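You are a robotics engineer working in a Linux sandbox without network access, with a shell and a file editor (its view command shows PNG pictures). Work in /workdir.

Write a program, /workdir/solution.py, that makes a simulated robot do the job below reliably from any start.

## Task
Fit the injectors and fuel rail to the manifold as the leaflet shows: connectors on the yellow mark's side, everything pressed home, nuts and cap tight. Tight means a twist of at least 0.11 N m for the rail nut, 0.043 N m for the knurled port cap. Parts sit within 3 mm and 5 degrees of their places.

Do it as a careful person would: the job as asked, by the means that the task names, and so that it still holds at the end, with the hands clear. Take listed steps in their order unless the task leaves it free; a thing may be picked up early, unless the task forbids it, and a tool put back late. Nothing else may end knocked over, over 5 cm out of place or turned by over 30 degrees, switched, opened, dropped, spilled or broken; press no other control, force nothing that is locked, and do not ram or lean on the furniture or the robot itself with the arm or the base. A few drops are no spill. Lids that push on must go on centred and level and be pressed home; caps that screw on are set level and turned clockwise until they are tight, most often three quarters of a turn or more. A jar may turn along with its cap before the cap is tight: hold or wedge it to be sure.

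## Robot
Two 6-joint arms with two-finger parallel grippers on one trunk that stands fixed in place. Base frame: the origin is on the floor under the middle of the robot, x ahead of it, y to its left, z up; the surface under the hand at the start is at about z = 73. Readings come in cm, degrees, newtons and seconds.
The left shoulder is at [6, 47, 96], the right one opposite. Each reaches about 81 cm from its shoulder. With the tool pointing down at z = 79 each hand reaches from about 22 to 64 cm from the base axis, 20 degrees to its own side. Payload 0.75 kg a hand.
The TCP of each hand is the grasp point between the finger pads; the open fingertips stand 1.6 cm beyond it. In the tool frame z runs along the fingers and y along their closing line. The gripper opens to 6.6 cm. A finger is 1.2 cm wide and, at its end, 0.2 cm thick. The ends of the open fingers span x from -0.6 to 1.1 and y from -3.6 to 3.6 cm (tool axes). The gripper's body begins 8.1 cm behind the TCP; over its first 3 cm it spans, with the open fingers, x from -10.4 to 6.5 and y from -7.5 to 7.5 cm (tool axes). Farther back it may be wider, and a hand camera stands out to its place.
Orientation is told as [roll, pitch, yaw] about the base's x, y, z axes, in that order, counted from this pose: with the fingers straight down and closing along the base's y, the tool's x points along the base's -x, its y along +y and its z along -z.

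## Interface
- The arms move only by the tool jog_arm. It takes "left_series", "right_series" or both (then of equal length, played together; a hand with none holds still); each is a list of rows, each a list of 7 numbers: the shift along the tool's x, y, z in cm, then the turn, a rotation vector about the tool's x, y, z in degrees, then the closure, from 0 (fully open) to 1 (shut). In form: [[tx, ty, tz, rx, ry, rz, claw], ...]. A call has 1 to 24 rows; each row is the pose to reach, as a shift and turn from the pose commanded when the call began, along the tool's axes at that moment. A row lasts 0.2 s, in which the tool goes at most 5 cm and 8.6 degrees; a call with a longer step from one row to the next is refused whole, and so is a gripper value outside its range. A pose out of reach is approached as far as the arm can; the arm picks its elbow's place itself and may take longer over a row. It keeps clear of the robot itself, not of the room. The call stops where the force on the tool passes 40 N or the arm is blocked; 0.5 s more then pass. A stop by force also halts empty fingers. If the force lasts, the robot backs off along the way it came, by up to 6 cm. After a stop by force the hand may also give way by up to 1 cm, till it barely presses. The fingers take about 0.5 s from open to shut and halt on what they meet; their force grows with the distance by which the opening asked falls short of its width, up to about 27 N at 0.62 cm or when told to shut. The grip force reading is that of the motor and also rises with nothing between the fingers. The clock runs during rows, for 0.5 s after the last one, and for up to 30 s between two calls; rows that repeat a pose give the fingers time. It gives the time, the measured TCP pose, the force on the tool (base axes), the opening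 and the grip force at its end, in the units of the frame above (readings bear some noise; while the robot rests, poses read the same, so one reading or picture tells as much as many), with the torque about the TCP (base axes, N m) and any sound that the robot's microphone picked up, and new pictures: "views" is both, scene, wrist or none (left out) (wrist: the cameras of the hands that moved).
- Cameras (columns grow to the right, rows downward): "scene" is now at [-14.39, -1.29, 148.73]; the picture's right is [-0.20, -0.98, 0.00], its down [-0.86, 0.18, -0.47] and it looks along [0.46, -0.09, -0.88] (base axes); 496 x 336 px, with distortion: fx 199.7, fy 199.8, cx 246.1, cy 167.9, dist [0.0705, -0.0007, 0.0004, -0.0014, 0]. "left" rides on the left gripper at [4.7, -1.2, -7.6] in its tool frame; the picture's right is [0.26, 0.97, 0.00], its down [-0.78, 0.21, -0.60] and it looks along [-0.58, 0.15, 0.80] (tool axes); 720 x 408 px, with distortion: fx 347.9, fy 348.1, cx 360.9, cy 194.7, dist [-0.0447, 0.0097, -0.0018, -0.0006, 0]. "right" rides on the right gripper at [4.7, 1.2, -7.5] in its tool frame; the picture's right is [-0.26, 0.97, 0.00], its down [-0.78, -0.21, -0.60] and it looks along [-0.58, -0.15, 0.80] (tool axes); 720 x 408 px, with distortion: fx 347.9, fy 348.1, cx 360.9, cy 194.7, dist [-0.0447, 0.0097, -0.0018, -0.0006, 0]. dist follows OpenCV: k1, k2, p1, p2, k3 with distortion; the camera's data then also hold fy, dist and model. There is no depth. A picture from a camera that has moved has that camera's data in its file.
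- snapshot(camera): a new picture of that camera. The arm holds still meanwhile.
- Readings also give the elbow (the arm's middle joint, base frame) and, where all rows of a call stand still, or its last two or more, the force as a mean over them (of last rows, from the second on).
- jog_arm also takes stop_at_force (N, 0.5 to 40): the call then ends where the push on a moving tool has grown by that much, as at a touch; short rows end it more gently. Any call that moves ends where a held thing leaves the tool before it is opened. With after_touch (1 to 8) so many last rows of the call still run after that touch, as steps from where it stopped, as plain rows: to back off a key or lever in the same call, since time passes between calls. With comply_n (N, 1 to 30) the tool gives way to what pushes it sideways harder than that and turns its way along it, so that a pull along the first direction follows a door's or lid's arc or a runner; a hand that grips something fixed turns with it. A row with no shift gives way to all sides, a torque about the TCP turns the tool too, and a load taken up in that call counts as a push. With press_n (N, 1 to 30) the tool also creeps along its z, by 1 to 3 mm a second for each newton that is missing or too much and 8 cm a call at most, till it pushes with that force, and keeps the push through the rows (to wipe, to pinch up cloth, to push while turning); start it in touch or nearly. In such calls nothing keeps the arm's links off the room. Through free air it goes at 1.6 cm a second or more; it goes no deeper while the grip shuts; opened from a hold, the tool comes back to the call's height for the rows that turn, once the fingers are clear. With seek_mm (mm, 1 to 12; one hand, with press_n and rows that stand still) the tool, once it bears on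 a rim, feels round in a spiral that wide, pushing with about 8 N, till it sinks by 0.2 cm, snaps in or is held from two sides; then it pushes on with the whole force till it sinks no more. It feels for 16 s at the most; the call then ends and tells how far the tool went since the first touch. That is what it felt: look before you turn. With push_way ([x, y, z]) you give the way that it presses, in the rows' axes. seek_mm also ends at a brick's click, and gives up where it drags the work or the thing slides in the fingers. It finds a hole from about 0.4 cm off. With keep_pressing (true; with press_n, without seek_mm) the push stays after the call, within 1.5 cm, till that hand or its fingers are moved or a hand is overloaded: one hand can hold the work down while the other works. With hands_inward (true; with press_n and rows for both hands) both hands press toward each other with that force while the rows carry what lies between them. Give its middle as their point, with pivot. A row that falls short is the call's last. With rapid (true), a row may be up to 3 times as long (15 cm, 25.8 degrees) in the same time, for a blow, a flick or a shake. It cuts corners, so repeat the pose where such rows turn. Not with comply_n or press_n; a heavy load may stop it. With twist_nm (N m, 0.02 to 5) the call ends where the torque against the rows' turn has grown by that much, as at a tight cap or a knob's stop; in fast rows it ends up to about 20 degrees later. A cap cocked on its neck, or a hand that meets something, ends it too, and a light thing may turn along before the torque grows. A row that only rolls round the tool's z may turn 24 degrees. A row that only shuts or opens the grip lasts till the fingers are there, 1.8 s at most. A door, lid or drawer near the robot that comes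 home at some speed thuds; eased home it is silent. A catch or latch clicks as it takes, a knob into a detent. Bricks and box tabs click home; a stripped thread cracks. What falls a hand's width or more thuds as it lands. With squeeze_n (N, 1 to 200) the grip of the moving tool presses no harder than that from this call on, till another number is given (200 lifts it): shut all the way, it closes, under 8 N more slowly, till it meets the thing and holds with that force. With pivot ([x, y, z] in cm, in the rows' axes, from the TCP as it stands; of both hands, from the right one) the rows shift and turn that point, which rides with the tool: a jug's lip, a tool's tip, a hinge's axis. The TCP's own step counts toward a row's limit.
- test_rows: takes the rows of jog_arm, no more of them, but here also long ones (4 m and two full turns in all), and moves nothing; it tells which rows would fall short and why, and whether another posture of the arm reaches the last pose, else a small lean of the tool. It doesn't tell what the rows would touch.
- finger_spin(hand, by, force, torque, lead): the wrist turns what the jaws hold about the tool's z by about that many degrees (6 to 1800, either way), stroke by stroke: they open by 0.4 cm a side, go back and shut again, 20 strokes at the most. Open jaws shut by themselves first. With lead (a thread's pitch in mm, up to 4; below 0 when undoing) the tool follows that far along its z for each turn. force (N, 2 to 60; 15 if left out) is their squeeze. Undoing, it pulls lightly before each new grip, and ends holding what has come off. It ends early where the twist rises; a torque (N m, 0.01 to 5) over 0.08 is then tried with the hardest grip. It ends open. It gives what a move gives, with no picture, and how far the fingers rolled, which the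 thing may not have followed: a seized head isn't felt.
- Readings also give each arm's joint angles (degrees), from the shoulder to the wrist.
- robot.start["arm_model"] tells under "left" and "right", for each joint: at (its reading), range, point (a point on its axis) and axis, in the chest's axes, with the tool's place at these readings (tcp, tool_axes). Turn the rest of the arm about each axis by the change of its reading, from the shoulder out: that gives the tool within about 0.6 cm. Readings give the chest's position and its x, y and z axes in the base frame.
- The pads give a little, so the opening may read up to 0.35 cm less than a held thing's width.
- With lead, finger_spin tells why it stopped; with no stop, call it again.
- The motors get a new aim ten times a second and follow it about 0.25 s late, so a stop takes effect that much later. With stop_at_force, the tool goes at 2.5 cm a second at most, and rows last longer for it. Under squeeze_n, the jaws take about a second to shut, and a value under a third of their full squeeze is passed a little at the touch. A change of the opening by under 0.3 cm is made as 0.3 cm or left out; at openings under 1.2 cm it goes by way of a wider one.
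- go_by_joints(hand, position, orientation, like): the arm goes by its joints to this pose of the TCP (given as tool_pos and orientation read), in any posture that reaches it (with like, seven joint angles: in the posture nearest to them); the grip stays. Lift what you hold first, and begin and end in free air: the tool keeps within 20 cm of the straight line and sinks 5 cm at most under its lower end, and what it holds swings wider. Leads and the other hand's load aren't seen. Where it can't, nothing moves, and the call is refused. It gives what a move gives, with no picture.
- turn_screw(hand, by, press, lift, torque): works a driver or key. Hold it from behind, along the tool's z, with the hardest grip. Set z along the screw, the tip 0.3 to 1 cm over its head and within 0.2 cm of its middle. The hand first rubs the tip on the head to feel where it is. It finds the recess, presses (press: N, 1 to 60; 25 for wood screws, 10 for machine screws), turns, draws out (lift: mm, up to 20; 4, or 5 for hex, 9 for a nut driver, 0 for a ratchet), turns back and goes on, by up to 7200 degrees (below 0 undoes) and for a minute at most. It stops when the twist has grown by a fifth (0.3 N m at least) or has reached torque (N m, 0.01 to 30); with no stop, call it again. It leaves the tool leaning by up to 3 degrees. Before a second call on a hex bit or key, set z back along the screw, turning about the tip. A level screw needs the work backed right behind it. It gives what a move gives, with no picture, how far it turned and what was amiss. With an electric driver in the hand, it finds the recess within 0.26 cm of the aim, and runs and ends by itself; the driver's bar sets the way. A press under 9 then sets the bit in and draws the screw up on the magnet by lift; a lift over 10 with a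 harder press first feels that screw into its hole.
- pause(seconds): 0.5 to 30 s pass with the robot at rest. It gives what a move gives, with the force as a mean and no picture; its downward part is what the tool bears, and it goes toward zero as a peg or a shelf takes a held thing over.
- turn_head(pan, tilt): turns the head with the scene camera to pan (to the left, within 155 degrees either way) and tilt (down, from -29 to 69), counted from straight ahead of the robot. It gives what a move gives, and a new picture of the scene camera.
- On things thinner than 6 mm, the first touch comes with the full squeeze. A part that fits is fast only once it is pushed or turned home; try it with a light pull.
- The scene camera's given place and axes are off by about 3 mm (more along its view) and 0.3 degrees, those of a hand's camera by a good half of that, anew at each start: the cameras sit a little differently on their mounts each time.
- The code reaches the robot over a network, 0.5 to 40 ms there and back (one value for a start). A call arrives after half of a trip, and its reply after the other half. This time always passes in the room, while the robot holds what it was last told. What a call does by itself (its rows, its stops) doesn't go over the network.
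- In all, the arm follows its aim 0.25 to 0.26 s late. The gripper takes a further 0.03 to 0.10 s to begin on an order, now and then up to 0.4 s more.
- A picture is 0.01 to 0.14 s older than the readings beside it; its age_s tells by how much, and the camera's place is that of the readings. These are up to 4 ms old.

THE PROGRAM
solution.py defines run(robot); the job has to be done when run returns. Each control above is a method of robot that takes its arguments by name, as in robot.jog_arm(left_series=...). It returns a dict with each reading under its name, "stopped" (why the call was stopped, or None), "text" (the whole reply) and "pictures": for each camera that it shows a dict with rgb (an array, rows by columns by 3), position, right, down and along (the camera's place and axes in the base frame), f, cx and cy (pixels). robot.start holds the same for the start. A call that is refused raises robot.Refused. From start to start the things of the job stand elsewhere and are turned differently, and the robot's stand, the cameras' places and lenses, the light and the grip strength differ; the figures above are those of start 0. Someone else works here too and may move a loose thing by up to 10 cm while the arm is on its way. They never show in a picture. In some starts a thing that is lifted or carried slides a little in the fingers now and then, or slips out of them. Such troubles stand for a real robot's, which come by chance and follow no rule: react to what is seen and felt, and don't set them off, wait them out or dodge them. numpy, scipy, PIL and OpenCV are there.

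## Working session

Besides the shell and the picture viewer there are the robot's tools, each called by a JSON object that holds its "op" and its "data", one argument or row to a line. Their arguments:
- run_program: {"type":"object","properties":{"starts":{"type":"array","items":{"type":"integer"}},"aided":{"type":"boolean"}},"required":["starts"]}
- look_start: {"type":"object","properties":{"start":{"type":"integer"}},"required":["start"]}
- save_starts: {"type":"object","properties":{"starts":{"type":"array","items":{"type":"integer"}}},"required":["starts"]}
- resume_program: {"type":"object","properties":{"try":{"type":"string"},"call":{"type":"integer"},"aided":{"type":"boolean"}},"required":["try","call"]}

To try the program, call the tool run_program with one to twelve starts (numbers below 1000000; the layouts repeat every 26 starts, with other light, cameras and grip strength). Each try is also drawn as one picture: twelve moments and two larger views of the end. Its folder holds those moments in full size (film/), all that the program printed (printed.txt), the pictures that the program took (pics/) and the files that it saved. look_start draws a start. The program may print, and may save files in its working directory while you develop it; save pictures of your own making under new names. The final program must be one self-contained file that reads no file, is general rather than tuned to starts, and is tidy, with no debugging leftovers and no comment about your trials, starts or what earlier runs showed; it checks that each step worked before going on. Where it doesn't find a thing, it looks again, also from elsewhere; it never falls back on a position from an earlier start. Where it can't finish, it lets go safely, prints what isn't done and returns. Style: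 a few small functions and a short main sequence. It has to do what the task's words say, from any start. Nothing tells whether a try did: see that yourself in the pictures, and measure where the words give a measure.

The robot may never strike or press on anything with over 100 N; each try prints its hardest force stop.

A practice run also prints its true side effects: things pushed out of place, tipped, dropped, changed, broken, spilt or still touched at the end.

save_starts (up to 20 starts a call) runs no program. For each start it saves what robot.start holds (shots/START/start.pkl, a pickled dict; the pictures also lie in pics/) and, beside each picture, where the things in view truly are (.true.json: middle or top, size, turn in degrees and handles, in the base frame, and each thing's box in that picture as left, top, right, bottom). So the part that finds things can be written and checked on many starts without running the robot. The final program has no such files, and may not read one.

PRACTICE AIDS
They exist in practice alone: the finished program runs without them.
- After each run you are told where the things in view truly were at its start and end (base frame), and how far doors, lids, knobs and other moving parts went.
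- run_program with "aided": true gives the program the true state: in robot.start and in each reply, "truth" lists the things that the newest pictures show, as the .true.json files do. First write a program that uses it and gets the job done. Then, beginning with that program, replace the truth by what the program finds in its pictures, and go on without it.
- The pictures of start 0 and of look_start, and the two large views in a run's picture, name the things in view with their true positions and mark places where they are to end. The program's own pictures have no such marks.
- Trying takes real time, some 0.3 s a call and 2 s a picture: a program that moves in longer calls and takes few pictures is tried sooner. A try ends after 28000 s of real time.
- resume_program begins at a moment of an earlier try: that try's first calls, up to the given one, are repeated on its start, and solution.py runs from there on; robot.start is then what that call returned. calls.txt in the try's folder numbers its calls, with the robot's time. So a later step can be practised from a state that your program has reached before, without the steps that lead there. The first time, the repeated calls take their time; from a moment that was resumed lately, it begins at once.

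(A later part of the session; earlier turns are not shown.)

```bash
cd /workdir; wc -l src/*; cat src/e_arm.py
```

```text
   106 src/a_geometry.py
   244 src/b_shapes.py
   215 src/c_vision.py
   301 src/d_kinds.py
   383 src/e_arm.py
   157 src/f_bench.py
   190 src/g_plan.py
   404 src/h_handle.py
   109 src/i_steps.py
  2109 total


# ---------------------------------------------------------------- an arm with its hand and camera

LIMITS = np.array([(-120, 120), (-95, 68), (24, 170), (-135, 135), (10, 122), (-172, 172)])
PLAY = np.array([0.12, 0.9, 0.35, 0.15, 0.2, 0.15])      # how far each joint trails its aim
STIFFNESS = np.array([1, 4, 3.3, 0.45, 1.2, 0.2])      # N m for each degree
UPPER_ARM, FOREARM, HAND = at(5.955, 0, 30), at(0, 0, 30), at(0, 0, 19.98)
WIDE = 6.6
TOUCH = 11      # an upward force that the joints' friction does not explain


def finger_hulls(opening):
    """Convex pieces of the two fingers, as the hand's camera sees them."""
    blade = [(0.87, 0.04, 1.78), (-0.12, 0, 1.66), (-2.54, 0.67, -5), (2.07, 2.95, -4.5), (-2.54, 3.5, -5),
             (2.4, 0.6, -4.5)]
    hump = [(x, y, z) for x, z in ((3.2, -4.9), (3.5, -5.7), (3, -6.7), (0, -7), (0, -5)) for y in (0.6, 3)]
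    return [np.add(piece, (0, opening / 2, 0)) * (1, side, 1) for piece in (blade, hump) for side in (1, -1)]


def finger_shape(opening):
    s = Shape(0.15)
    for a, b, c, d in (blade[:4] for blade in finger_hulls(opening)[:2]):
        for start, end in ((a, b), (b, b + 0.7 * (c - b)), (a, a + 0.6 * (d - a))):
            s.line(start, end)
    return s


@lru_cache
def hand_balls(opening):
    """Balls that fill the hand, with a margin that grows away from the fingertips: their middles and radii."""
    balls = []
    for back in (0.1, 0.4, 0.7, 1.1, 1.6, 2.2, 3, 4, 5.2, 6.4, 7.6):
        k = min(back, 5.7)
        r = 0.08 + 0.18 * k
        for x, side in product(np.linspace(-0.06 - 0.23 * k, 0.81 + 0.13 * k, 3), (1, -1)):
            balls.append((x, side * (opening / 2 + r + 0.06 * k), TIP_Z - back, r + 0.06 * k))
    balls += [(x, y, -8.9, 2.1) for x, y in product((-1, 0.6), np.linspace(-6.5, 6.5, 8))]      # the fingers' bar
    balls += [(x, y, -11.3, 3) for x, y in product((-9.4, -7, -4, -1), (-1, 1))]       # the motor and its bracket
    balls += [(x, y, -8.2, 2) for x, y in product((3, 5.4), (-1.2, 1.2))]       # the camera
    balls += [(0, 0, z, 5) for z in (-15.5, -18, -21)]      # the wrist
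    return np.array(balls)[:, :3], np.array(balls)[:, 3]


class Arm:
    def __init__(self, robot, side, things, sounds):
        self.robot, self.side, self.things, self.sounds = robot, side, things, sounds
        self.sign = 1 if side == "left" else -1
        self.shoulder = np.array([6, 47 * self.sign, 96.0])
        self.errors = np.zeros(18)      # of the joints' zeros, the shoulder's place and the tool's
        self.sightings = []
        self.opening, self.is_shut, self.held, self.grip = WIDE, False, None, EYE
        self.read(robot.start)
        self.aim = self.read_pose
        self.camera = View(robot.start["pictures"][side])      # in the tool's frame
        self.camera.pose = inv(self.read_pose) @ self.camera.pose
        self.camera.free = self.camera.without(finger_hulls(WIDE), EYE)
        self.mount = self.camera.pose

    # ------------------------------------------------ kinematics

    def forward(self, q, errors=np.zeros(18)):
        a = np.moveaxis(q + errors[:6], -1, 0)
        return (at(self.shoulder) @ twist(errors[6:12]) @ rz(a[0]) @ ry(a[1]) @ UPPER_ARM @ ry(a[2]) @ FOREARM
                @ rz(a[3]) @ ry(a[4]) @ rz(a[5]) @ HAND @ twist(errors[12:]))

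    def backward(self, T, errors=np.zeros(18)):
        """Joint angles for a pose; where it is out of reach, the elbow comes out straight."""
        T = inv(at(self.shoulder) @ twist(errors[6:12])) @ T @ inv(HAND @ twist(errors[12:]))
        x, y, z = np.moveaxis(T[..., :3, 3], -1, 0)
        upper, crook, fore = np.hypot(5.955, 30), np.arctan2(5.955, 30), FOREARM[2, 3]
        bend = np.arccos(np.clip((x * x + y * y + z * z - upper ** 2 - fore ** 2) / (2 * upper * fore), -1, 1))
        rise = np.arctan2(np.hypot(x, y), z) - np.arctan2(fore * np.sin(bend), upper + fore * np.cos(bend))
        q = [np.degrees(a) for a in (np.arctan2(y, x), rise - crook, bend + crook)]
        M = ry(-q[1] - q[2]) @ rz(-q[0]) @ T
        q += [np.degrees(np.arctan2(M[..., 1, 2], M[..., 0, 2])), tilt_of(M),
              np.degrees(np.arctan2(M[..., 2, 1], -M[..., 2, 0]))]
        return np.stack(q, -1) - errors[:6]

    def joints(self, T):
        return self.backward(T, self.errors)

    def margin(self, T):
        """Degrees left to the nearest joint limit; negative if the pose cannot be taken."""
        q = self.joints(T)
        return np.minimum(q - LIMITS[:, 0], LIMITS[:, 1] - q).min(-1)

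    @property
    def pose(self):
        return self.forward(self.q, self.errors)

    @property
    def is_hemmed_in(self):
        """Whether something keeps the fingers from opening."""
        return not self.is_shut and self.width < self.opening - 0.6

    def in_reach(self, poses):
        """The first of these poses, as far as the joints can follow them."""
        fine = self.margin(poses) > min(self.margin(self.pose), 0) - 3
        return poses[:max(1, np.argmin(np.r_[fine, False]))]

    def room(self, poses, opening=None, skip=(), cap=3.0):
        """The gap that the hand, with what it holds, has at each pose."""
        points, radii = hand_balls(round(self.opening if opening is None else opening, 1))
        if self.held and self.held not in skip:
            load = carry(inv(self.grip), self.held.shape.probes)
            points, radii = np.r_[points, load], np.r_[radii, np.zeros(len(load))]
        things = [t for t in self.things if t is not self.held and t not in skip]
        return clearance(things, carry(poses, points), radii, cap)

    # ------------------------------------------------ moves

    def read(self, reply):
        self.reply = reply
        roll, pitch, yaw = reply[self.side + "_orientation"]
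        self.read_pose = at(reply[self.side + "_tool_pos"]) @ rz(yaw) @ ry(pitch) @ rx(roll) @ DOWN
        self.q = self.backward(self.read_pose)
        self.width = reply[self.side + "_grip_width"]
        self.force, self.torque = np.array([reply[self.side + "_contact_force"], reply[self.side + "_wrist_torque"]])
        self.sounds += [line for line in reply["text"].splitlines() if line.startswith("heard")]

    def send(self, aims, **options):
        """One call that takes the commanded pose through these aims."""
        claw = 1.0 if self.is_shut else 1 - self.opening / WIDE
        steps = inv(self.aim) @ aims
        rows = np.c_[steps[:, :3, 3], rotation_of(steps), np.full(len(aims), claw)]
        self.read(self.robot.jog_arm(**{self.side + "_series": rows.tolist()}, **options))
        self.aim = self.read_pose if self.reply["stopped"] else aims[-1]
        if self.held:
            self.held.pose = self.pose @ inv(self.grip)
            if self.width < 0.55 * self.opening:
                lost, self.held = self.held, None
                raise Trouble(f"the {lost.kind.name} slipped from the fingers")

    def nudge(self, *shifts, **options):
        """Shift the commanded pose, row by row, without turning it."""
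        self.send(at(np.array(shifts)) @ self.aim, **options)

    def follow(self, path, pace=3.5, **options):
        """Take the joints along a dense path, with each aim a little ahead to make up for friction."""
        aims, changes = [self.backward(self.aim)], np.diff(np.r_[[self.q], path], axis=0)
        lead = aims[0] - self.q
        for q, change in zip(path, changes):
            lead = np.clip(lead + 12 * PLAY * change, -PLAY, PLAY)
            aims.append(q + lead)
        poses = self.forward(np.array(aims))
        steps = inv(poses[:-1]) @ poses[1:]
        effort = np.cumsum(np.maximum(np.linalg.norm(steps[:, :3, 3], axis=1) / pace,
                                      np.linalg.norm(rotation_of(steps), axis=1) / min(7.5, 4 * pace)))
        marks = np.linspace(0, effort[-1], int(effort[-1]) + 2)[1:]
        aims = np.array([np.interp(marks, np.r_[0, effort], joint) for joint in np.transpose(aims)]).T
        for part in np.array_split(self.forward(aims), (len(aims) + 23) // 24):
            self.send(part, **options)
            if self.reply["stopped"] and "twist_nm" in options:
                return
            if self.reply["stopped"]:
                raise Trouble(f"the {self.side} arm was stopped: {self.reply['stopped']}")
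        self.aim = self.forward(aims[-1] + 0.5 * (np.abs(lead) == PLAY) * (self.q - path[-1]))

    def slide(self, T, pace=1.5, **options):
        """Move the tool in a straight line."""
        start, share = self.pose, np.linspace(0, 1, 21)[1:, None]
        way = np.r_[rotation_of(T @ inv(start)), T[:3, 3] - start[:3, 3]]
        path = twist(share * way, start[:3, 3]) @ start
        if self.margin(path).min() < min(self.margin(start), 0) - 6:
            raise Trouble(f"the {self.side} arm cannot reach that far")
        self.follow(self.joints(path), pace, **options)

    def settle(self, T, within=0.07):
        """Come down to the pose again and again, each joint from one side, till the readings agree with it.

        Where the hand bears on something, it stays just above that.
        """
        if apart(self.pose[:3, 3], T[:3, 3]) > 0.9 or np.abs(self.joints(T) - self.q).max() > 3:
            self.slide(T)
        trail = []  # dbg
        for gain in (0.9, 0.5, 0.4, 0.3, 0.3):
            goal = self.joints(T)
            side = np.where(self.joints(lifted(-1, T)) > goal - 0.03, 1, -1)
            back = side * (2 * PLAY + (0.3, 0.7, 0.4, 0.3, 0.3, 0.2))
            self.send(self.forward(goal + side * PLAY - np.outer((1, 1, 0.4, 0), back)))
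            miss = (self.pose - T)[:3, 3]
            trail.append(-self.force[2] if self.force[2] > TOUCH else np.linalg.norm(miss * (1, 1, 0.5)))  # dbg
            if np.linalg.norm(miss) > 1.3:
                raise Trouble(f"the {self.side} hand is held up")
            if self.force[2] > TOUCH or self.reply["stopped"]:
                T = lifted(miss[2] + 0.1, T)
                continue
            self.aim = at(gain * miss) @ self.aim
            if np.linalg.norm(miss * (1, 1, 0.5)) < within:
                break
        note("settle" if trail[-1] < 2 * within and min(trail) > 0 else "UNSETTLED", np.array(trail))

    def springiness(self, point):
        """How far each joint gives for each newton that pushes up at this point."""
        moved = carry(self.forward(self.q + 0.01 * np.eye(6), self.errors) @ inv(self.pose), point) - point
        return np.degrees(moved[:, 2]) / STIFFNESS

    def push(self, point, force, give):
        """Push straight down at a point of the hand or its load, which may sink by give, or till something snaps.

        Gives the lowest height that the tool has reached.
        """
        start, aim, idle = self.pose, self.backward(self.aim), np.clip(self.force[2], 2, 6)
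        spring, wanted, sounds, lowest = self.springiness(point), 0, len(self.sounds), start[2, 3]
        trail = []  # dbg
        for _ in range(12):
            wanted += min(4, force + idle - self.force[2])
            sunk = np.clip(start[2, 3] - self.pose[2, 3] + 0.15, 0, give)
            level = aim + self.joints(lifted(-sunk, start)) - self.joints(start)
            self.send(self.forward(np.tile(level - wanted * spring, (3, 1))))
            trail.append((round(self.force[2] - idle), start[2, 3] - self.pose[2, 3]))  # dbg
            lowest = min(lowest, self.pose[2, 3])
            is_hard = self.force[2] - idle > force - 1 or np.linalg.norm(self.force) > 35
            if is_hard or self.reply["stopped"] or len(self.sounds) > sounds or lowest < start[2, 3] - give - 0.5:
                break
        note("push", idle, *np.array(trail).T, (self.pose - start)[:2, 3], self.force)
        if not self.reply["stopped"]:
            self.send(self.forward(level - np.outer((0.6, 0.2, 0), wanted * spring)))
        return lowest

    def pull(self):
        """Pull the held thing straight up, harder and harder, till it is heard to come away."""
        height, aim, spring = self.pose[2, 3], self.backward(self.aim), self.springiness(self.held.middle)
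        sounds = len(self.sounds)
        for force in range(8, 50, 3):
            self.send(self.forward(np.tile(aim + force * spring, (3, 1))))
            note("pull", force, self.pose[2, 3] - height, self.force, self.width)
            if len(self.sounds) > sounds:
                return
            if self.pose[2, 3] > height + 0.9 or np.linalg.norm(self.force) > 35:
                break
        self.send(self.forward(aim + np.outer((0.5, 0), force * spring)))
        raise Trouble(f"the {self.held.kind.name} does not come away")

    def wriggle(self):
        """Work the fingertips out of a bore, by twisting them to and fro under a light pull."""
        tip = (PAD_X, 0, TIP_Z)
        twists = twist(np.outer((0, 1, 1, 0, -1, -1, 0), (0, 0, 6, 0, 0, 0)), carry(self.aim, tip))
        aims, spring = self.backward(twists @ self.aim), self.springiness(carry(self.pose, tip))
        for force in range(6, 25, 3):
            if self.is_hemmed_in and not self.reply["stopped"]:
                self.send(self.forward(aims + force * spring))
                note("wriggle", force, self.force, self.width)

    def route(self, T, opening):
        """A path of the joints to a pose, lifted over whatever is in the way; only its ends come close to things."""
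        goal, ends, routes = self.joints(T), np.array([self.pose, T]), []
        at_ends = self.room(ends, opening)
        for bend, up, down in sorted(product((0, 1), range(6), range(6)), key=sum):
            lift = 7 * np.array([0, -1, bend, 0, 0, 0])
            stops = [self.q, self.q + up * lift, goal + down * lift, goal]
            path = np.concatenate([np.linspace(a, b, int(np.abs(b - a).max() / 1.5) + 2)[1:]
                                   for a, b in zip(stops, stops[1:])])
            poses = self.forward(path, self.errors)
            need = (at_ends + 0.15 * apart(poses[:, None, :3, 3], ends[:, :3, 3])).min(1, initial=2.5) - 0.2
            spare = (self.room(poses, opening) - need) / np.maximum(need - 0.3, 0.1)
            if spare.min() > 0:
                return path
            routes.append((path, spare.min()))
        path, spare = max(routes, key=score_of)
        note("travel room", spare, at_ends)
        if spare < -1:
            raise Trouble(f"the {self.side} arm has no free way")
        return path

    def travel(self, T, opening=None):
        """Rise clear of things, then go to a pose by the joints."""
        opening = opening or self.opening
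        rises = self.in_reach(lifted(np.arange(0, 13, 1.5), self.pose))
        k = self.room(rises, max(self.opening, opening), cap=1.5).round(2).argmax()
        if k:
            self.slide(rises[k])
        path, self.opening = self.route(T, opening), opening
        self.follow(path, 2.5 if self.held else 3.5)
        if apart(self.pose[:3, 3], T[:3, 3]) > 3:
            raise Trouble(f"the {self.side} arm fell short of its goal")

    def swing(self, centre, angle, rise=0.0, **options):
        """Turn the tool about the upright line through a point."""
        share = np.linspace(0, 1, 25)[1:, None]
        poses = self.in_reach(twist(share * (0, 0, angle, 0, 0, rise), centre) @ self.pose)
        note("SHORT SWING", len(poses)) if len(poses) < 24 else 0  # dbg
        self.follow(self.joints(poses), 2, **options)

    def fingers(self, opening, squeeze=200):
        """Open to this width, or with 0 shut with this force."""
        self.opening, self.is_shut = min(opening, WIDE) or self.opening, not opening
        self.send(np.array([self.aim] * 4), squeeze_n=squeeze)
        if self.is_shut:
            self.opening = self.width

    def effort(self, poses, opening, skip=()):
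        """How awkward it is to work at each tool pose; infinite if it cannot be done."""
        cost = np.full(poses.shape[:-2], np.inf)
        good = poses[..., 2, 2] < -0.5
        T = poses[good]
        stages = np.array([T, T @ at(0, 0, -4), lifted(3, T)])      # at work, coming and leaving
        margin = np.min([self.margin(T), self.margin(lifted(3, T)), self.margin(T @ at(0, 0, -5))], 0)
        room = np.where(margin > 0, 0.4, -1)
        for stage in stages:
            left = room > -0.5
            if left.any():
                room[left] = np.minimum(room[left], self.room(stage[left], opening, skip, 0.4))
        cramped = np.select([room < -0.5, room < -0.15], [np.inf, 6]) + 8 * (0.4 - room) ** 2
        strain = np.clip(1 - margin / 20, 0, 1)
        cost[good] = strain ** 2 + 2 * strain ** 8 + cramped
        return cost

    def stroke_effort(self, poses, opening, skip, count):
        """The worst effort on the way from each pose through the next count poses, which go round in a circle."""
        cost = self.effort(poses, opening, skip)
        if count:
            q = self.joints(poses)
            cost += (np.abs(np.roll(q, -1, -3) - q).max(-1) / 45) ** 4
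        return np.max([np.roll(cost, -k, -2) for k in range(count + 1)], 0)

    def park(self):
        self.travel(at(27, 55 * self.sign, 103) @ DOWN, WIDE)

    # ------------------------------------------------ looking

    def snap(self):
        """A picture by the hand's camera, once the arm has come to rest."""
        self.read(self.robot.pause(seconds=0.5))
        view = View(self.robot.snapshot(camera=self.side)["pictures"][self.side])
        view.pose = self.pose @ self.mount
        view.free = view.without(finger_hulls(self.width), self.pose)
        view.q = self.q
        return view

    def views_from(self, T):
        """A picture from this pose, or none if the hand does not get there."""
        try:
            self.travel(T, WIDE)
        except Trouble as trouble:
            note("no view", trouble)
            return []
        return [self.snap()]

    def viewpoints(self, point, distance, least_room=2.5):
        """Tool poses from which the camera has the point in clear sight, just past the fingertips."""
        lean, aside, roll = grid((-20, 0, 18, 35, 50), (-20, 0, 20), range(-180, 180, 45))
        toward = point - self.shoulder
        poses = rz(np.degrees(np.arctan2(toward[1], toward[0]))) @ ry(-lean) @ rx(aside) @ DOWN @ rz(roll)
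        eye = self.mount[:3, 3]
        poses = at(point) @ poses @ at(-eye - distance * unit((PAD_X, 0, 3.0) - eye))
        eyes = carry(poses, eye)
        poses = poses[(self.margin(poses) > 8) & (unit(eyes - point)[:, 2] > 0.55)]
        if len(poses):
            poses = poses[self.room(poses, WIDE, cap=least_room + 1) > least_room]
        return poses

    def fit_mount(self, views):
        """Find how the camera truly sits on the hand, from where it shows the open fingers."""
        for view in views:
            view.pose, view.free = self.mount, np.ones_like(view.free)
        fingers, _ = fit_edges(views, finger_shape(WIDE), EYE, (0.17, 0.17), self.mount[:3, 3],
                               reaches=(24, 16, 10, 6, 4, 3))
        self.mount = inv(fingers) @ self.mount

    def sight(self, view, manifold):
        """Learn the arm's errors from where a picture shows the manifold."""
        T, tool, known = manifold.pose, self.forward(view.q, self.errors)[:3, 3], len(self.sightings)
        view.pose = self.forward(view.q, self.errors) @ self.mount
        if known < 4:
            turns = np.r_[[(0, 0, 0)], grid(*[np.linspace(-8, 8, 21)] * 3).T] / (1 if known < 2 else 2)
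            poses = at(tool) @ turn(turns) @ at(-tool) @ T
            T = poses[edge_scores(view, manifold.shape, poses).argmax()]
        T, match = fit_edges([view], manifold.shape, T, (2, 0.7), tool, reaches=(12, 8, 5, 3, 3))
        points = view.outline(manifold.shape, T)[0]
        if match < 0.5 or len(points) < 200:
            return
        points = points[RANDOM.permutation(len(points))[:20]]
        self.sightings.append((view.q, carry(manifold.pose @ inv(T), points), unit(carry(inv(view.pose), points))))
        q, points, rays = map(np.array, zip(*self.sightings))
        doubt = np.repeat((1, 4, 0.5, 1.5, 0.1, 0.15), 3)

        def misfit(errors):
            seen = unit(carry(inv(self.forward(q, errors) @ self.mount), points))
            return np.r_[(seen - rays).ravel() / 0.005, errors / doubt]

        self.errors = least_squares(misfit, self.errors, loss="soft_l1").x
```

```bash
cd /workdir; cat src/g_plan.py src/i_steps.py
```

```text
# ---------------------------------------------------------------- choosing arm and grip

@dataclass
class Move:
    arm: Arm
    width: float
    source: np.ndarray      # the thing's pose now; a round thing may count as turned about its axis
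    grip: np.ndarray
    target: np.ndarray
    is_last: bool = True


def cheapest(costs, complaint):
    if np.isinf(costs.min()):
        raise Trouble(complaint)
    return np.unravel_index(costs.argmin(), costs.shape)


def efforts(arms, thing, poses, grips, count=0):
    """The effort for each pose of the thing, each arm and each grip; after setbacks, chance has a say."""
    costs = np.empty(poses.shape[:-2] + (len(arms), len(grips)))
    for (a, arm), width in product(enumerate(arms), set(grips.width)):
        alike = grips.width == width
        tools = poses[..., None, :, :] @ grips.pose[alike]
        costs[..., a, alike] = arm.stroke_effort(tools, width + SLACK, [thing], count)
    return costs + grips.risk + RANDOM.uniform(0, 0.3 * thing.setbacks, costs.shape)


def odd_grips(arms, thing, poses):
    """The easiest of many grips that pinch a thing askew, for where square ones lack room or reach."""
    def easiest(grips, count):
        return grips[np.argsort(efforts(arms, thing, poses, grips).min((0, 1)))[:count]]

    holds = []
    for _ in range(20):
        grips = thing.kind.grips[RANDOM.integers(len(thing.kind.grips), size=6000 // len(poses))]
        change = twist(RANDOM.uniform(-1, 1, (len(grips), 6)) * (32, 8, 32, 0.1, 0, 0.1), (PAD_X, 0, 1.1))
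        grips.pose, grips.risk, grips.is_spare = grips.pose @ change, 8.5 * (1 - change[:, 1, 1]), True
        holds.append(easiest(grips, 50))
    return easiest(thing.kind.keeping_clear(holds), 30)


def stopovers(bench, thing, rests):
    """Free places where the thing could be put down on the table."""
    kind, n = thing.kind, 1500
    places = RANDOM.uniform((25, -45, 0), (60, 45, 0), (n, 3)) * RANDOM.choice([(1, 1, 1), (1, 0.3, 1)], n)
    poses = at(places) @ kind.strewn(n, rests)
    points = carry(poses, kind.shape.probes)
    free = clearance(bench.others(thing), points * (1, 1, 0) + (TABLE + 1.5) * UP, np.zeros(1), floor=-99) > 2.4
    may_roll = kind.is_round & (tilt_of(poses) > 10)
    return poses[free & (bench.inset(points).min(1) > 2.5 + 6 * may_roll)][:60 if kind.is_round else 150]


def is_cramped(arms, thing, obstacle):
    """Whether this further obstacle would leave no good way to take the thing."""
    grips, poses = thing.kind.grips, thing.pose @ SPINS
    tools = (poses[:, None] @ grips.pose)[efforts(arms, thing, poses, grips).min(1) < 4]
    points, radii = hand_balls(grips.width[0] + SLACK)
    return not len(tools) or clearance([obstacle], carry(tools, points), radii, floor=-99).max() < 1


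def plan(bench, thing, seat, stroke=0, by_table=False):
    """The next move that brings the thing to its seat, by way of the table if need be.

    From the seat, the hand is to have room for a clockwise stroke of so many degrees.
    """
    def least(poses, count=0, extra=0.0):
        """For each row of poses, each arm and each grip: the least effort, and the pose that has it."""
        costs = efforts(arms, thing, poses, grips, count) + np.reshape(extra, (-1, 1, 1))
        return costs.min(1), costs.argmin(1)

    arms, kind, grips = bench.arms, thing.kind, thing.kind.grips
    ways = kind.spins if kind is RAIL else SPINS
    to_turn = np.sqrt(np.abs(yaw_of(ways))) / 10 * (kind is INJECTOR)
    here, there = (thing.pose @ kind.spins)[None], (seat @ ways)[None]
    if least(here)[0].min() > 2 and kind is not RAIL:
        grips = np.concatenate([grips, odd_grips(arms, thing, here[0])]).view(np.recarray)
    (take, take_as), (put, put_as) = least(here), least(there, stroke // 15, to_turn)
    sight = grips.pose[:, 2, :3] @ unit(arms[0].mount[:3, 3] - (PAD_X, 0, 1.2))
    slant = 1 + grips.pose[:, 2, 2] + 5 * np.abs(sight - (0.9 if kind is INJECTOR else 1))
    put = np.where(grips.is_spare, np.inf, put + slant * (2 if stroke else 1))
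    if by_table or (take + put).min() > put.min() + 3:
        stops = stopovers(bench, thing, kind.rests[:2])[:, None] @ kind.spins[::2]
        (costs, costs_as), onward = least(stops), put[0]
        for _ in range(3):
            values = 3 + (costs + onward).min((1, 2), initial=30 if by_table else np.inf)[:, None, None]
            onward = np.minimum(put[0], (costs + values).min(0, initial=np.inf))
        put, put_as, there = np.r_[put, costs + values], np.r_[put_as, costs_as], [*there, *stops]
        put[0] = np.inf if by_table else put[0]
    k, a, g = cheapest(take + put, f"there is no way to get hold of the {kind.name}")
    note("plan", kind.name, arms[a].side, "direct" if k == 0 else "relay", "cost", take[0, a, g], put[k, a, g], "pitch", 180 - tilt_of(grips.pose[g]), "top", bool(grips.pose[g][2, 0] > 0), "hold", f"w{grips.width[g]:.2f}s{grips.risk[g]:.1f}")
    source, target = here[0, take_as[0, a, g]], there[k][put_as[k, a, g]]
    return Move(arms[a], grips.width[g], source, grips.pose[g], target, k == 0)


def rolling(T):
    """The poses through which a fallen rail rolls on the table, nearly a quarter turn toward upright."""
    poses = T[..., None, :, :] @ ry(np.arange(0, 81, 5))
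    heights = poses[..., 2:3, 3] - carry(poses, RAIL.shape.corners)[..., 2].min(-1, keepdims=True)
    shifts = heights * UP + np.radians(5) * np.cumsum(heights, -2) * np.cross(poses[..., :3, 1], UP)
    return at(shifts - shifts[..., :1, :]) @ poses


def is_open(bench, thing, paths):
    """Along which of these paths the thing stays on the table and clear of all others."""
    points = carry(paths, thing.shape.probes).reshape(len(paths), -1, 3)
    return np.minimum(clearance(bench.others(thing), points, np.zeros(1), floor=-99), bench.inset(points).min(1)) > 0.6


def plan_roll(bench, rail):
    """The move that rolls a fallen rail by a bracket, or else one that takes it to where there is room for that."""
    arms, grips = bench.arms, RAIL.keeping_clear(BRACKETS)
    stops = np.r_[[rail.pose], stopovers(bench, rail, ry((-90, 180)))]
    paths = rolling(stops)[:, ::4]
    onward = efforts(arms, rail, paths[:, -1], RAIL.grips).min((1, 2)) / 4
    onward[~is_open(bench, rail, paths)] = np.inf
    total = efforts(arms, rail, paths, grips).max(1) + onward[:, None, None]
    is_ready = total[0].min() < 3
    if not is_ready:
        grips = RAIL.grips
        costs = efforts(arms, rail, stops, grips)
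        total = costs[0] + costs + 3 * total.min((1, 2), keepdims=True)
    k, a, g = cheapest(total[:1] if is_ready else total, "there is no room to set the rail upright")
    note("plan roll", arms[a].side, is_ready, total[k, a, g], tilt_of(rail.pose), tilt_of(stops[k]))
    return Move(arms[a], grips.width[g], rail.pose, grips.pose[g], stops[k], is_ready)


def grip_effort(arms, thing, askew=False):
    """The effort of the easiest grip on a thing where it lies."""
    poses = thing.pose @ thing.kind.spins
    return efforts(arms, thing, poses, odd_grips(arms, thing, poses) if askew else thing.kind.grips).min(initial=np.inf)


def fingertip_on(arm, thing, place):
    """The best tool pose that has a corner of the shut fingertips on top of a thing, over a place, and its room."""
    top, turns = at(*place[:2], carry(thing.pose, thing.shape.corners)[:, 2].max()), SPINS @ DOWN
    for spread in (25, 12, 6, 3, 1):
        turns = (turn(RANDOM.normal(size=(60, len(turns), 3)) * spread) @ turns).reshape(-1, 4, 4)
        poses = top @ turns @ at(0.45 * np.sign(turns[:, 2, 0]) - PAD_X, 0, -TIP_Z)
        margin = arm.margin(poses)
        room = arm.room(poses, 0.1, [thing], 0) + np.minimum(margin, 0.01 * margin)
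        turns = turns[np.argsort(-room)[:24]]
    note("fingertip", room.max(), arm.joints(poses[room.argmax()]), turns[0, 2, :3])
    return poses[room.argmax()], room.max()


def plan_drag(bench, thing):
    """A stroke, too short to topple the thing, that draws it toward where it can be gripped; None if there is none."""
    arm = min(bench.arms, key=lambda a: apart(a.shoulder, thing.middle))
    angles, lengths = grid(range(0, 360, 15), (4, 8, 12))
    ways = rz(angles)[:, :3, 0]
    paths = at(ways[:, None] * np.outer(lengths, np.linspace(0.1, 1, 10))[..., None]) @ thing.pose
    costs = efforts([arm], thing, paths[:, -1:] @ thing.kind.spins[::2], thing.kind.grips).min((1, 2, 3)) + lengths / 8
    costs[~is_open(bench, thing, paths)] = np.inf
    way = ways[costs.argmin()]
    note("plan drag", angles[costs.argmin()], lengths[costs.argmin()], costs.min())
    T, room = fingertip_on(arm, thing, thing.middle - 0.45 * way)
    if np.isinf(costs.min()) or room < -0.6:
        return None
    return Move(arm, 0.1, thing.pose, inv(thing.pose) @ T, at(2.1 * way) @ thing.pose, False)


def plan_aside(bench, arm):
    """A pose on the table in which the held thing can be put down, at rest if the grip allows it."""
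    hanging = turn(rotation_of(DOWN @ inv(arm.grip)))
    for rests in (arm.held.kind.rests[:1], arm.held.kind.rests[:2], [hanging]):
        stops = (stopovers(bench, arm.held, rests)[:, None] @ arm.held.kind.spins).reshape(-1, 4, 4)
        costs = arm.effort(stops @ arm.grip, arm.opening + SLACK, [arm.held])
        if np.any(costs < 5):
            return stops[(costs + 0.02 * apart(stops[:, :3, 3], arm.held.middle)).argmin()]
    raise Trouble(f"there is no room to put down the {arm.held.kind.name}")


def plan_stroke(bench, thing, angle):
    """A grip from which an upright thing can be turned by this angle or a good part of it, and that part."""
    grips = thing.kind.holds[0]
    grips = grips[(grips.pose[:, 2, 2] < -0.65) & (np.abs(grips.pose[:, 1, 1]) > 0.99)]
    poses = at(thing.pose[:3, 3]) @ SPINS[::-1 if angle > 0 else 1]
    extra = 0.5 * (1 + grips.pose[:, 2, 2]) + [[0.1 * (arm is not bench.busy)] for arm in bench.arms]
    for count in range(min(8, int(abs(angle) / 15) + 1), 0, -1):
        costs = efforts(bench.arms, thing, poses, grips, count) + extra
        if costs.min() < 0.5 + 3 / count:
            k, a, g = np.unravel_index(costs.argmin(), costs.shape)
            note("plan stroke", bench.arms[a].side, costs.min(), 180 - tilt_of(grips.pose[g]), count)
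            grip = inv(thing.pose) @ poses[k] @ grips.pose[g]
            move = Move(bench.arms[a], grips.width[g], thing.pose, grip, thing.pose)
            return move, np.clip(angle, -15 * count, 15 * count)
    raise Trouble(f"no hand has room to turn the {thing.kind.name}")


# ---------------------------------------------------------------- the steps of the leaflet

@dataclass
class Step:
    kind: Kind
    seats: np.ndarray       # in the manifold's frame
    entry: float            # the height over the seat at which the part meets it
    caught: float           # the height below which it has surely found its way in
    depth: float            # the height to which it goes without force
    place: Callable
    fasten: Callable = None


RAIL_SEAT = at(0, 0, [8.8])
STEPS = (
    Step(SEAL, lifted(3.77, PORTS), 0.56, 0.75, 0.46, insert, press_seal),
    Step(INJECTOR, lifted(3.1, PORTS), 1.75, 1.05, 0.45, insert, press_injector),
    Step(SPACER, lifted(POST_TOP, STUDS), STUD_TOP - POST_TOP, 3.8, 0.3, insert),
    Step(RAIL, RAIL_SEAT, 1.65, 1.1, 0.4, insert, press_rail),
    Step(NUT, RAIL_SEAT @ lifted(RAIL_TOP, STUDS), 1.15, 1.0, 0.66, start_thread,
         partial(screw_down, pitch=0.125, torque=0.13)),
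    Step(REGULATOR, RAIL_SEAT @ at(0, -RAIL_END, RAIL_TOP), 1.3, 0.85, 0.5, insert, snap_in),
    Step(CAP, RAIL_SEAT @ at(0, RAIL_END, 3.7), 1.0, 0.8, 0.3, start_thread,
         partial(screw_down, pitch=0.1, torque=0.05)),
)


def recover(bench, step, seat):
    """After trouble: empty the hand, and find out what became of the part."""
    free_hand(bench)
    if bench.work:
        bench.work.setbacks += 1
        if apart(bench.work.pose[:2, 3], seat[:2, 3]) < 2:
            with suppress(Trouble):
                check_seat(bench, step, bench.work, seat)


def fit(bench, step, seat):
    """Put a part on its seat, unless it is there already, and fasten it."""
    if not (bench.work and bench.work.fitted):
        bench.sounds.clear()
        step.place(bench, step, seat)
    if step.fasten:
        step.fasten(bench, step, bench.work, seat)
    check_seat(bench, step, bench.work, seat)
    if step.kind is INJECTOR and abs(yaw_of(inv(seat) @ bench.work.pose)) > 3.5:
        raise Trouble("the injector has turned as it went home")
    bench.work.pose = seat
    note("DONE", step.kind.name, tell(bench.work))


def clear_the_way(bench, step, seat):
    """Move those parts for a late step that the fitted rail would put out of reach."""
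    rail = Thing(RAIL, bench.manifold.pose @ RAIL_SEAT[0], True)
    for thing in bench.all(step.kind):
        if thing is bench.work or is_cramped(bench.arms, thing, rail):
            bench.work = thing
            thing = bench.work = bench.seek(step.kind, thing.middle)
        if is_cramped(bench.arms, thing, rail):
            move = take(bench, thing, seat, by_table=True)
            lay(move.arm, move.target)


def persist(bench, action, step, seat):
    """Carry out an action, picking up again after trouble; tells whether it worked."""
    bench.work = None
    for attempt in range(10):
        try:
            if attempt:
                recover(bench, step, seat)
            action(bench, step, seat)
            return True
        except (Trouble, bench.robot.Refused) as trouble:
            print(f"Trouble: {trouble}")
            note("TROUBLE", trouble)
    return False


def assemble(bench):
    bench.survey()
    for step in STEPS[4:]:
        persist(bench, clear_the_way, step, bench.manifold.pose @ step.seats[0])
    for step in STEPS:
        for seat in sorted(bench.manifold.pose @ step.seats, key=lambda T: abs(T[1, 3])):
            if not persist(bench, fit, step, seat):
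                return
            yield step.kind.name


def leave(bench):
    """Put down what is still held, and take the hand away."""
    for _ in range(3):
        with suppress(Trouble, bench.robot.Refused):
            free_hand(bench)
            return bench.busy.park()


def run(robot):
    bench, undone = Bench(robot), [step.kind.name for step in STEPS for _ in step.seats]
    try:
        for name in assemble(bench):
            undone.remove(name)
    except (Trouble, robot.Refused) as trouble:
        print(f"Trouble: {trouble}")
    if bench.busy:
        leave(bench)
    print("Not fitted: " + ", ".join(undone) if undone else "All parts are fitted.")
```

```bash
cd /workdir; cat src/h_handle.py
```

```text
# ---------------------------------------------------------------- taking, carrying and setting down

def close_on(arm, thing, T, width, within=0.1):
    """Come down to a tool pose and shut the fingers on a thing that is about this wide."""
    if apart(arm.pose[:2, 3], T[:2, 3]) > 2.5 * within:
        arm.settle(lifted(0.6, T), 0.3)
    arm.settle(T, within)
    arm.fingers(0, thing.kind.squeeze)
    if thing.fitted and arm.width > width + 0.65:       # the fingertips have caught what the thing stands on
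        note("too wide", arm.width)
        arm.fingers(width + SLACK)
        arm.settle(lifted(0.25, T), within)
        arm.fingers(0, thing.kind.squeeze)
    if not -0.7 < arm.width - width < 0.65:
        note("width", arm.width, width)
        raise Trouble(f"the fingers missed the {thing.kind.name}")


def approach(bench, thing, move):
    """Bring the open hand just over its grip on a loose thing, aiming by close pictures."""
    arm = bench.use(move.arm)
    thing.pose, views = move.source, []
    arm.travel(thing.pose @ move.grip @ at(0, 0, -5), move.width + SLACK)
    for near in (at(0, 0, -1.5), EYE):
        views.append(arm.snap())
        T, match = fit_edges(views, thing.shape, thing.pose, (1, 0.15), blockers=bench.others(thing))
        score = colour_scores(views, thing.shape, T[None], exact=True)[0]
        note("hover", match, score, T[:3, 3] - thing.pose[:3, 3], rotation_of(T @ inv(thing.pose)))
        if match < 0.3 or match + score < 0.7:
            raise Trouble(f"the {thing.kind.name} is no longer where it was")
        thing.pose = T
        arm.slide(lifted(0.6, thing.pose @ move.grip @ near))
    return arm


def draw_out(bench, thing):
    """Draw a thing that is hard to grip over the table with a fingertip, stroke by stroke, till it is easy."""
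    for limit in [5] + [2] * 15:
        if grip_effort(bench.arms, thing) < limit:
            return
        if thing.kind.size > 3 and np.isfinite(grip_effort(bench.arms, thing, askew=True)):
            return
        move = plan_drag(bench, thing)
        if not move:
            return
        arm, shift = approach(bench, thing, move), (move.target - move.source)[:3, 3]
        arm.fingers(move.width)
        arm.settle(lifted(0.3, thing.pose @ move.grip))
        arm.follow(arm.joints(at(np.linspace(0, shift, 8) - 0.7 * UP) @ thing.pose @ move.grip), 0.4)
        note("drag", (arm.pose - thing.pose @ move.grip)[:3, 3], arm.force)
        arm.slide(lifted(3, arm.pose), 0.6)
        thing.pose = at(shift) @ thing.pose
        if not bench.inspect(thing):
            raise Trouble(f"the {thing.kind.name} got away from the fingertip")


def pick_up(bench, thing, move, lift=3):
    arm = approach(bench, thing, move)
    close_on(arm, thing, thing.pose @ move.grip, move.width)
    off = inv(move.grip) @ inv(thing.pose) @ arm.pose
    note("shut", arm.width, arm.reply[arm.side + "_grip_force"], off[:3, 3], rotation_of(off))
    arm.held, arm.grip = thing, move.grip @ at(off[:3, 3] * (1, 0, 1)) @ ry(rotation_of(off)[1])
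    arm.slide(lifted(lift, arm.pose))
    sense_grip(arm, arm.snap())


def make_room(bench, thing):
    """Move away the loose parts that lie close to a thing which is hard to grip."""
    for other in bench.others(thing):
        gap = other.shape.distance(carry(inv(other.pose) @ thing.pose, thing.shape.probes)).min()
        if gap > 2 or other.fitted or not other.kind.holds or grip_effort(bench.arms, thing) + 2 * thing.setbacks < 3.5:
            continue
        if bench.inspect(other) and grip_effort(bench.arms, other) < 3.5:
            move = plan(bench, other, other.pose, by_table=True)
            pick_up(bench, other, move)
            lay(move.arm, move.target)


def take(bench, thing, seat, **wishes):
    """Plan the next move of a thing toward its seat, and pick it up for that."""
    make_room(bench, thing)
    draw_out(bench, thing)
    move = plan(bench, thing, seat, **wishes)
    pick_up(bench, thing, move)
    return move


def sense_grip(arm, view):
    """Correct how the thing sits in the fingers, where it may have slid."""
    thing, shape = arm.held, arm.held.shape
    if abs(arm.grip[2, 1]) > 0.2:       # pinched askew, only to be put down again
        return
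    frame = at(carry(arm.grip, (PAD_X, 0, 1.3))) @ rz(yaw_of(arm.grip @ rz(90)) - 90)
    view.pose = inv(frame) @ arm.grip @ arm.mount
    rock = 4 if thing.kind in (INJECTOR, REGULATOR) else 1
    slip = np.array((rock, 10, 1 if thing.kind.is_round else 6, 0.35, 0.06, 0.35))
    slid = twist(RANDOM.normal(size=(5, 300, 6)) * np.linspace(0, 1.6, 300)[:, None] * slip) @ inv(frame)
    starts = [inv(frame), search([view], shape, slid[0], slip / 2, -99)[0]]
    starts += [poses[edge_scores(view, shape, poses).argmax()] for poses in slid]

    def refined(T):
        T, match = fit_edges([view], shape, T, (rock, 3, 2, 0.12, 0.05, 0.12), np.zeros(3), reaches=(7, 4, 3))
        change = np.r_[rotation_of(T @ frame), (T @ frame)[:3, 3]]
        return T, match + 0.4 * colour_scores([view], shape, T[None], True)[0] - 0.06 * np.linalg.norm(change / slip)

    T, score = max(map(refined, starts), key=score_of)
    note("in hand" if np.abs(rotation_of(T @ frame)).max() < 6 and apart((T @ frame)[:3, 3], 0) < 0.3 else "SLID", score, (T @ frame)[:3, 3], rotation_of(T @ frame))
    arm.grip = inv(frame @ T) @ arm.grip
    thing.pose, view.pose = arm.pose @ inv(arm.grip), arm.pose @ arm.mount
    note("   in hand", round(tilt_of(thing.pose)), tell(thing))


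def sense_shift(bench, view, kind, place):
    """How far what bears this kind of thing is seen from where the arm's readings put it, about this place."""
    base = bench.all(RAIL if kind in (REGULATOR, CAP) else MANIFOLD)[0]
    T, match = fit_edges([view], base.shape, base.pose, (0.3, 0.15), place, bench.others(base))
    shift = T @ inv(base.pose)
    note("manifold", match, carry(shift, place) - place, rotation_of(shift))
    return shift if match > 0.35 else EYE


def let_go(arm):
    if arm.is_shut or arm.is_hemmed_in:
        arm.held = None
        arm.fingers(arm.opening + (SLACK + 0.1) * arm.is_shut)
        arm.wriggle()
        arm.slide(lifted(3, arm.pose))


def lay(arm, target):
    """Put the held thing down on the table, and let it come to rest between the fingers."""
    thing = arm.held
    arm.travel(lifted(3, target @ arm.grip))
    sense_grip(arm, arm.snap())
    arm.settle(lifted(0.6, target @ arm.grip), 0.2)
    arm.nudge(-0.4 * UP, -0.7 * UP)
    thing.pose, arm.held = target, None
    arm.fingers(arm.opening + 0.6)
    arm.slide(lifted(0.4, arm.pose), 0.5)       # the fingertips must be off the table when they open wide
    has_room = arm.room(lifted(np.arange(8), arm.pose), min(arm.opening + 1.8, WIDE), [thing]).min() > 0.1
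    note("lay", has_room, arm.pose[2, 1], arm.force)
    for wider in (0, 1.8 if has_room else 0.4):
        arm.fingers(arm.opening + wider)
    arm.slide(lifted(2.6, arm.pose))


def free_hand(bench):
    """Put the load aside, unless it is on its seat or proves to be stuck fast, and let go."""
    arm, start = bench.busy, bench.busy.pose
    try:
        if arm.held and not arm.held.fitted:
            lay(arm, plan_aside(bench, arm))
    except Trouble:
        if not arm.reply["stopped"] or apart(arm.pose[:3, 3], start[:3, 3]) > 1:
            raise
    let_go(arm)


def right_rail(bench, rail):
    """Bring a fallen rail a step nearer to standing upright."""
    move = plan_roll(bench, rail)
    pick_up(bench, rail, move, 0 if move.is_last else 3)
    if move.is_last:
        move.arm.follow(move.arm.joints(rolling(rail.pose) @ move.arm.grip), 1)
        let_go(move.arm)
    else:
        lay(move.arm, move.target)


def fetch(bench, step, seat, stroke=0):
    """Bring a loose part over the seat; gives the pose in which the hand can set it there."""
    for _ in range(7):
        thing = bench.work = bench.seek(step.kind, seat[:3, 3])
        if step.kind is RAIL and tilt_of(thing.pose) > 60:
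            right_rail(bench, thing)
            continue
        move = take(bench, thing, seat, stroke=stroke)
        if move.is_last:
            move.arm.travel(lifted(step.entry + 3, move.target @ move.arm.grip))
            return move.target
        lay(move.arm, move.target)
    raise Trouble(f"the {step.kind.name} could not be got into a useful grip")


def hover(bench, step, seat, heights, aside=(0, 0, 0)):
    """Bring the held part down through these heights over where it meets its seat; gives the seat as it is seen."""
    arm, thing = bench.busy, bench.busy.held
    for height in heights:
        view = arm.snap()
        sense_grip(arm, view)
        T = (seat @ arm.grip)[None]
        if arm.margin(T) < -3 or arm.room(T, skip=[thing]) < -0.55:
            raise Trouble(f"the {thing.kind.name} has slid too far in the fingers")
        target = sense_shift(bench, view, thing.kind, seat[:3, 3] + step.entry * UP) @ seat
        arm.settle(lifted(step.entry + height, at(aside) @ target @ arm.grip), 0.2 if height > 0.6 else 0.07)
    return target


def lower(bench, step, seat):
    """Lower the held part into its seat."""
    arm, thing, drift = bench.busy, bench.busy.held, np.zeros(3)
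    for attempt in range(5):
        target = hover(bench, step, seat, (1.0, 0.3)[attempt > 0:], -drift)
        for drop in (min(step.entry - step.depth + 0.35, 1.25), 0.5):
            arm.nudge(*np.outer(np.linspace(0, drop, 7)[1:], -UP))
            sense_grip(arm, arm.snap())
            left = thing.middle - carry(target, thing.shape.middle)
            note("lowered", left, arm.force)
            if not step.caught < left[2] < step.entry - 0.2:
                break
        if left[2] < step.caught and np.hypot(*left[:2]) < min(0.5 * step.entry, 0.5):
            thing.fitted = True
            if left[2] > step.depth + 0.25:
                arm.slide(lifted(step.depth - left[2], arm.pose), 0.5)
            return
        drift = np.clip(drift + 0.4 * left * (1, 1, 0), -0.15, 0.15)
        arm.slide(lifted(step.entry + 0.6 - left[2], arm.pose))
    raise Trouble(f"the {step.kind.name} does not go into its seat")


def insert(bench, step, seat):
    lower(bench, step, fetch(bench, step, seat))


def start_thread(bench, step, seat):
    """Fetch a part, set it on its thread and turn it till it holds against a light pull."""
    seat = fetch(bench, step, seat, stroke=60)
    arm, thing = bench.busy, bench.busy.held
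    for attempt in range(5):
        target = hover(bench, step, seat, (1.2, 0.5)[attempt > 0:])
        arm.nudge(*np.outer(np.linspace(0.2, 1.6, 8), -UP))
        arm.swing(target[:3, 3], -60, -0.2)
        height = arm.pose[2, 3]
        note("set down", (thing.pose - target)[:3, 3], arm.force)
        arm.slide(lifted(0.7, arm.pose), 0.3)
        note("pulled", arm.pose[2, 3] - height, arm.force)
        if arm.pose[2, 3] < height + 0.3:
            thing.fitted = True
            arm.slide(lifted(height - arm.pose[2, 3], arm.pose))
            let_go(arm)
            thing.pose = lifted(step.depth, seat)
            return
        arm.slide(lifted(1, arm.pose))
        arm.swing(target[:3, 3], 60)
    raise Trouble(f"the {step.kind.name} does not catch its thread")


# ---------------------------------------------------------------- pressing and turning what is on its seat

PRESSING = np.array([ry(-lean) @ DOWN @ rz(roll) @ at(-PAD_X - 0.45 * np.cos(np.radians(roll)), 0, -TIP_Z)
                     for lean in (8, 16, 24, 32, 40) for roll in (0, 180)])
FIRM = 27       # newtons, for a push fit


def check_seat(bench, step, thing, seat):
    """Look whether a part is on its seat, and how it stands there."""
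    kind, others = step.kind, bench.others(thing)
    let_go(bench.busy)
    views = bench.look(carry(seat, kind.shape.bounds[1] * UP), 15 + 0.3 * kind.size, thing)
    if not views:
        raise Trouble(f"no hand gets a view of the {kind.name}'s seat")
    for view in views:
        view.pose = inv(sense_shift(bench, view, kind, seat[:3, 3])) @ view.pose
    lean = 12 if kind is SEAL else 1.5
    height, yaw, tilt = RANDOM.uniform(0, (step.depth, 360 * (kind is not RAIL), 2 * lean), (200, 3)).T
    poses = lifted(height + step.entry, seat) @ rz(yaw) @ rx(tilt) @ at(0, 0, -step.entry)
    shares = share_of(kind.colour, views, [view.free for view in views], carry(poses, kind.patch[:100]))
    T, match = max((fit_edges(views, kind.shape, T, (lean, lean, 4, 0.05, 0.05, 0.1), carry(T, step.entry * UP), others)
                    for T in [seat, *poses[np.argsort(-shares)[:7]]]), key=score_of)
    thing.fitted = shares.max() > 0.3 and match > (0.42 if kind is RAIL else 0.53)
    thing.pose = T if thing.fitted else thing.pose
    note("check seat", kind.name, thing.fitted, len(views), shares.max(), match, (T - seat)[:3, 3], round(tilt_of(T)), yaw_of(inv(seat) @ T), tell(thing))
    if not thing.fitted:
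        raise Trouble(f"the {kind.name} is not on its seat")


def reach_over(bench, thing, move):
    """Bring the open hand over a thing on its seat; gives the thing's pose as it is seen."""
    arm = bench.use(move.arm)
    arm.travel(lifted(3, thing.pose @ move.grip), move.width + SLACK)
    return sense_shift(bench, arm.snap(), thing.kind, thing.middle) @ thing.pose


def press_top(bench, thing, point, opening, force):
    """Press on a point on top of a thing with the corners of the fingertips, and feel that it is down."""
    poses = at(point) @ SPINS[:, None] @ PRESSING
    costs = np.array([arm.effort(poses, opening, [thing]) + 0.3 * (arm is not bench.busy)
                      + 0.003 * np.abs(arm.joints(poses) - arm.q).max(-1) for arm in bench.arms])
    a, k, g = cheapest(costs, f"no hand has room to press on the {thing.kind.name}")
    arm, T = bench.use(bench.arms[a]), poses[k, g]
    arm.travel(lifted(2.5, T), opening + 2)
    T = sense_shift(bench, arm.snap(), thing.kind, point) @ T
    note("before press", tell(thing))
    arm.fingers(opening)
    arm.settle(lifted(0.8, T))
    arm.nudge(-0.2 * UP, -0.4 * UP)
    height = arm.push(carry(arm.pose @ inv(T), point), force, 0.6) - T[2, 3]
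    note("pressed", height, "tilt", 180 - tilt_of(T))
    arm.slide(lifted(2.5, T))
    if not -0.6 < height < 0.3:
        raise Trouble(f"the {thing.kind.name} is not down on its seat")


def press_seal(bench, step, seal, seat):
    """Push the seal in while the fingers keep it level, then press it home."""
    if bench.busy.held:
        bench.busy.fingers(0, 12)
        bench.busy.push(seal.middle, 14, 0.4)
    let_go(bench.busy)
    seal.pose = seat
    press_top(bench, seal, carry(seat, (0, 0, 1.1)), 1.1, FIRM - 5)


def press_rail(bench, step, rail, seat):
    if bench.busy.held:
        bench.busy.push(carry(bench.busy.pose, (PAD_X, 0, 1)), 10, 0.6)
    let_go(bench.busy)
    rail.pose = seat
    for y in sorted((-11, 11), key=lambda y: -y * bench.busy.sign):
        press_top(bench, rail, carry(seat, (0, y, RAIL_TOP)), 0.6, FIRM)


def regrip(bench, thing, pose, angle=0):
    """Take a new hold of a thing that stands loose on its seat; tells how much of the angle that hold can turn."""
    let_go(bench.busy)
    thing.pose = lifted(0.1, pose)
    move, part = plan_stroke(bench, thing, angle)
    seen = reach_over(bench, thing, move)
    close_on(move.arm, thing, seen @ move.grip, move.width)
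    move.arm.held, move.arm.grip, thing.pose = thing, inv(seen) @ move.arm.pose, seen
    return part


def snap_in(bench, step, thing, seat):
    """Push a part down till it is heard to snap home."""
    if not bench.busy.held:
        regrip(bench, thing, seat)
    for extra in (0, 2, 4):
        bench.busy.push(thing.pose[:3, 3], FIRM + extra, 0.7)
        if bench.has_snapped:
            return
    raise Trouble(f"the {thing.kind.name} does not snap home")


def turn_injector(bench, step, injector, seat, angle):
    """Turn an injector on its seat by the angle or a part of it; one that has snapped home is drawn out first."""
    part, turned = regrip(bench, injector, seat @ rz(-angle), angle), 0
    arm, start = bench.busy, bench.busy.pose
    if bench.has_snapped:
        arm.pull()
        injector.fitted = False
        bench.sounds.clear()
        lower(bench, step, seat @ rz(part - angle))
        return part
    for _ in range(3):
        if abs(part - turned) > (0.7 if part == angle else 5):
            arm.swing(injector.pose[:3, 3], part - turned)
            turned = yaw_of(arm.pose @ inv(start))
    return turned


def press_injector(bench, step, injector, seat):
    """Turn the injector till its connector is seen to face the yellow mark's side, then push it home."""
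    angle = yaw_of(inv(injector.pose) @ seat)
    for attempt in range(10):
        if abs(angle) < 8 or bench.has_snapped:
            check_seat(bench, step, injector, seat)
            angle = yaw_of(inv(injector.pose) @ seat)
        if abs(angle) < 1.6 + 0.2 * attempt:
            press_top(bench, injector, carry(injector.pose, (0, 0, 7)), 0.1, FIRM)
            if not bench.has_snapped:
                snap_in(bench, step, injector, seat)
            return
        angle -= turn_injector(bench, step, injector, seat, angle)
        note("to turn", angle)
    raise Trouble("the injector does not turn to the yellow mark's side")


def screw_down(bench, step, thing, seat, pitch, torque):
    """Turn a part clockwise, stroke by stroke, till it has withstood this torque three times running."""
    move, angle = plan_stroke(bench, thing, -120)
    arm, way, resisted = move.arm, (thing.pose - seat)[2, 3], 0
    home = lifted(-way, reach_over(bench, thing, move))
    while resisted < (3 if way < 0.1 else 8):
        if way < -5 * pitch:
            raise Trouble(f"the {thing.kind.name} does not get tight")
        T = lifted(max(way, 0), home @ move.grip)
        close_on(arm, thing, T, move.width, 0.2)
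        start = arm.pose
        log = [feel(arm, start, home)]  # dbg
        arm.swing(home[:3, 3], angle, twist_nm=0.03 + torque / 3)
        log += [feel(arm, start, home)]  # dbg
        resisted = resisted + 1 if arm.reply["stopped"] or arm.torque[2] > torque + 0.15 else 0
        if resisted and yaw_of(arm.pose @ inv(start)) > angle + 15:
            arm.swing(home[:3, 3], -20, twist_nm=torque)
            log += [feel(arm, start, home)]  # dbg
        way += pitch * yaw_of(arm.pose @ inv(start)) / 360
        arm.fingers(move.width + SLACK)
        note("stroke", way, *log)
        arm.swing(home[:3, 3], -yaw_of(arm.pose @ inv(T)), 0.6)
    if way > 0.2:
        raise Trouble(f"the {thing.kind.name} binds before it is down")
```

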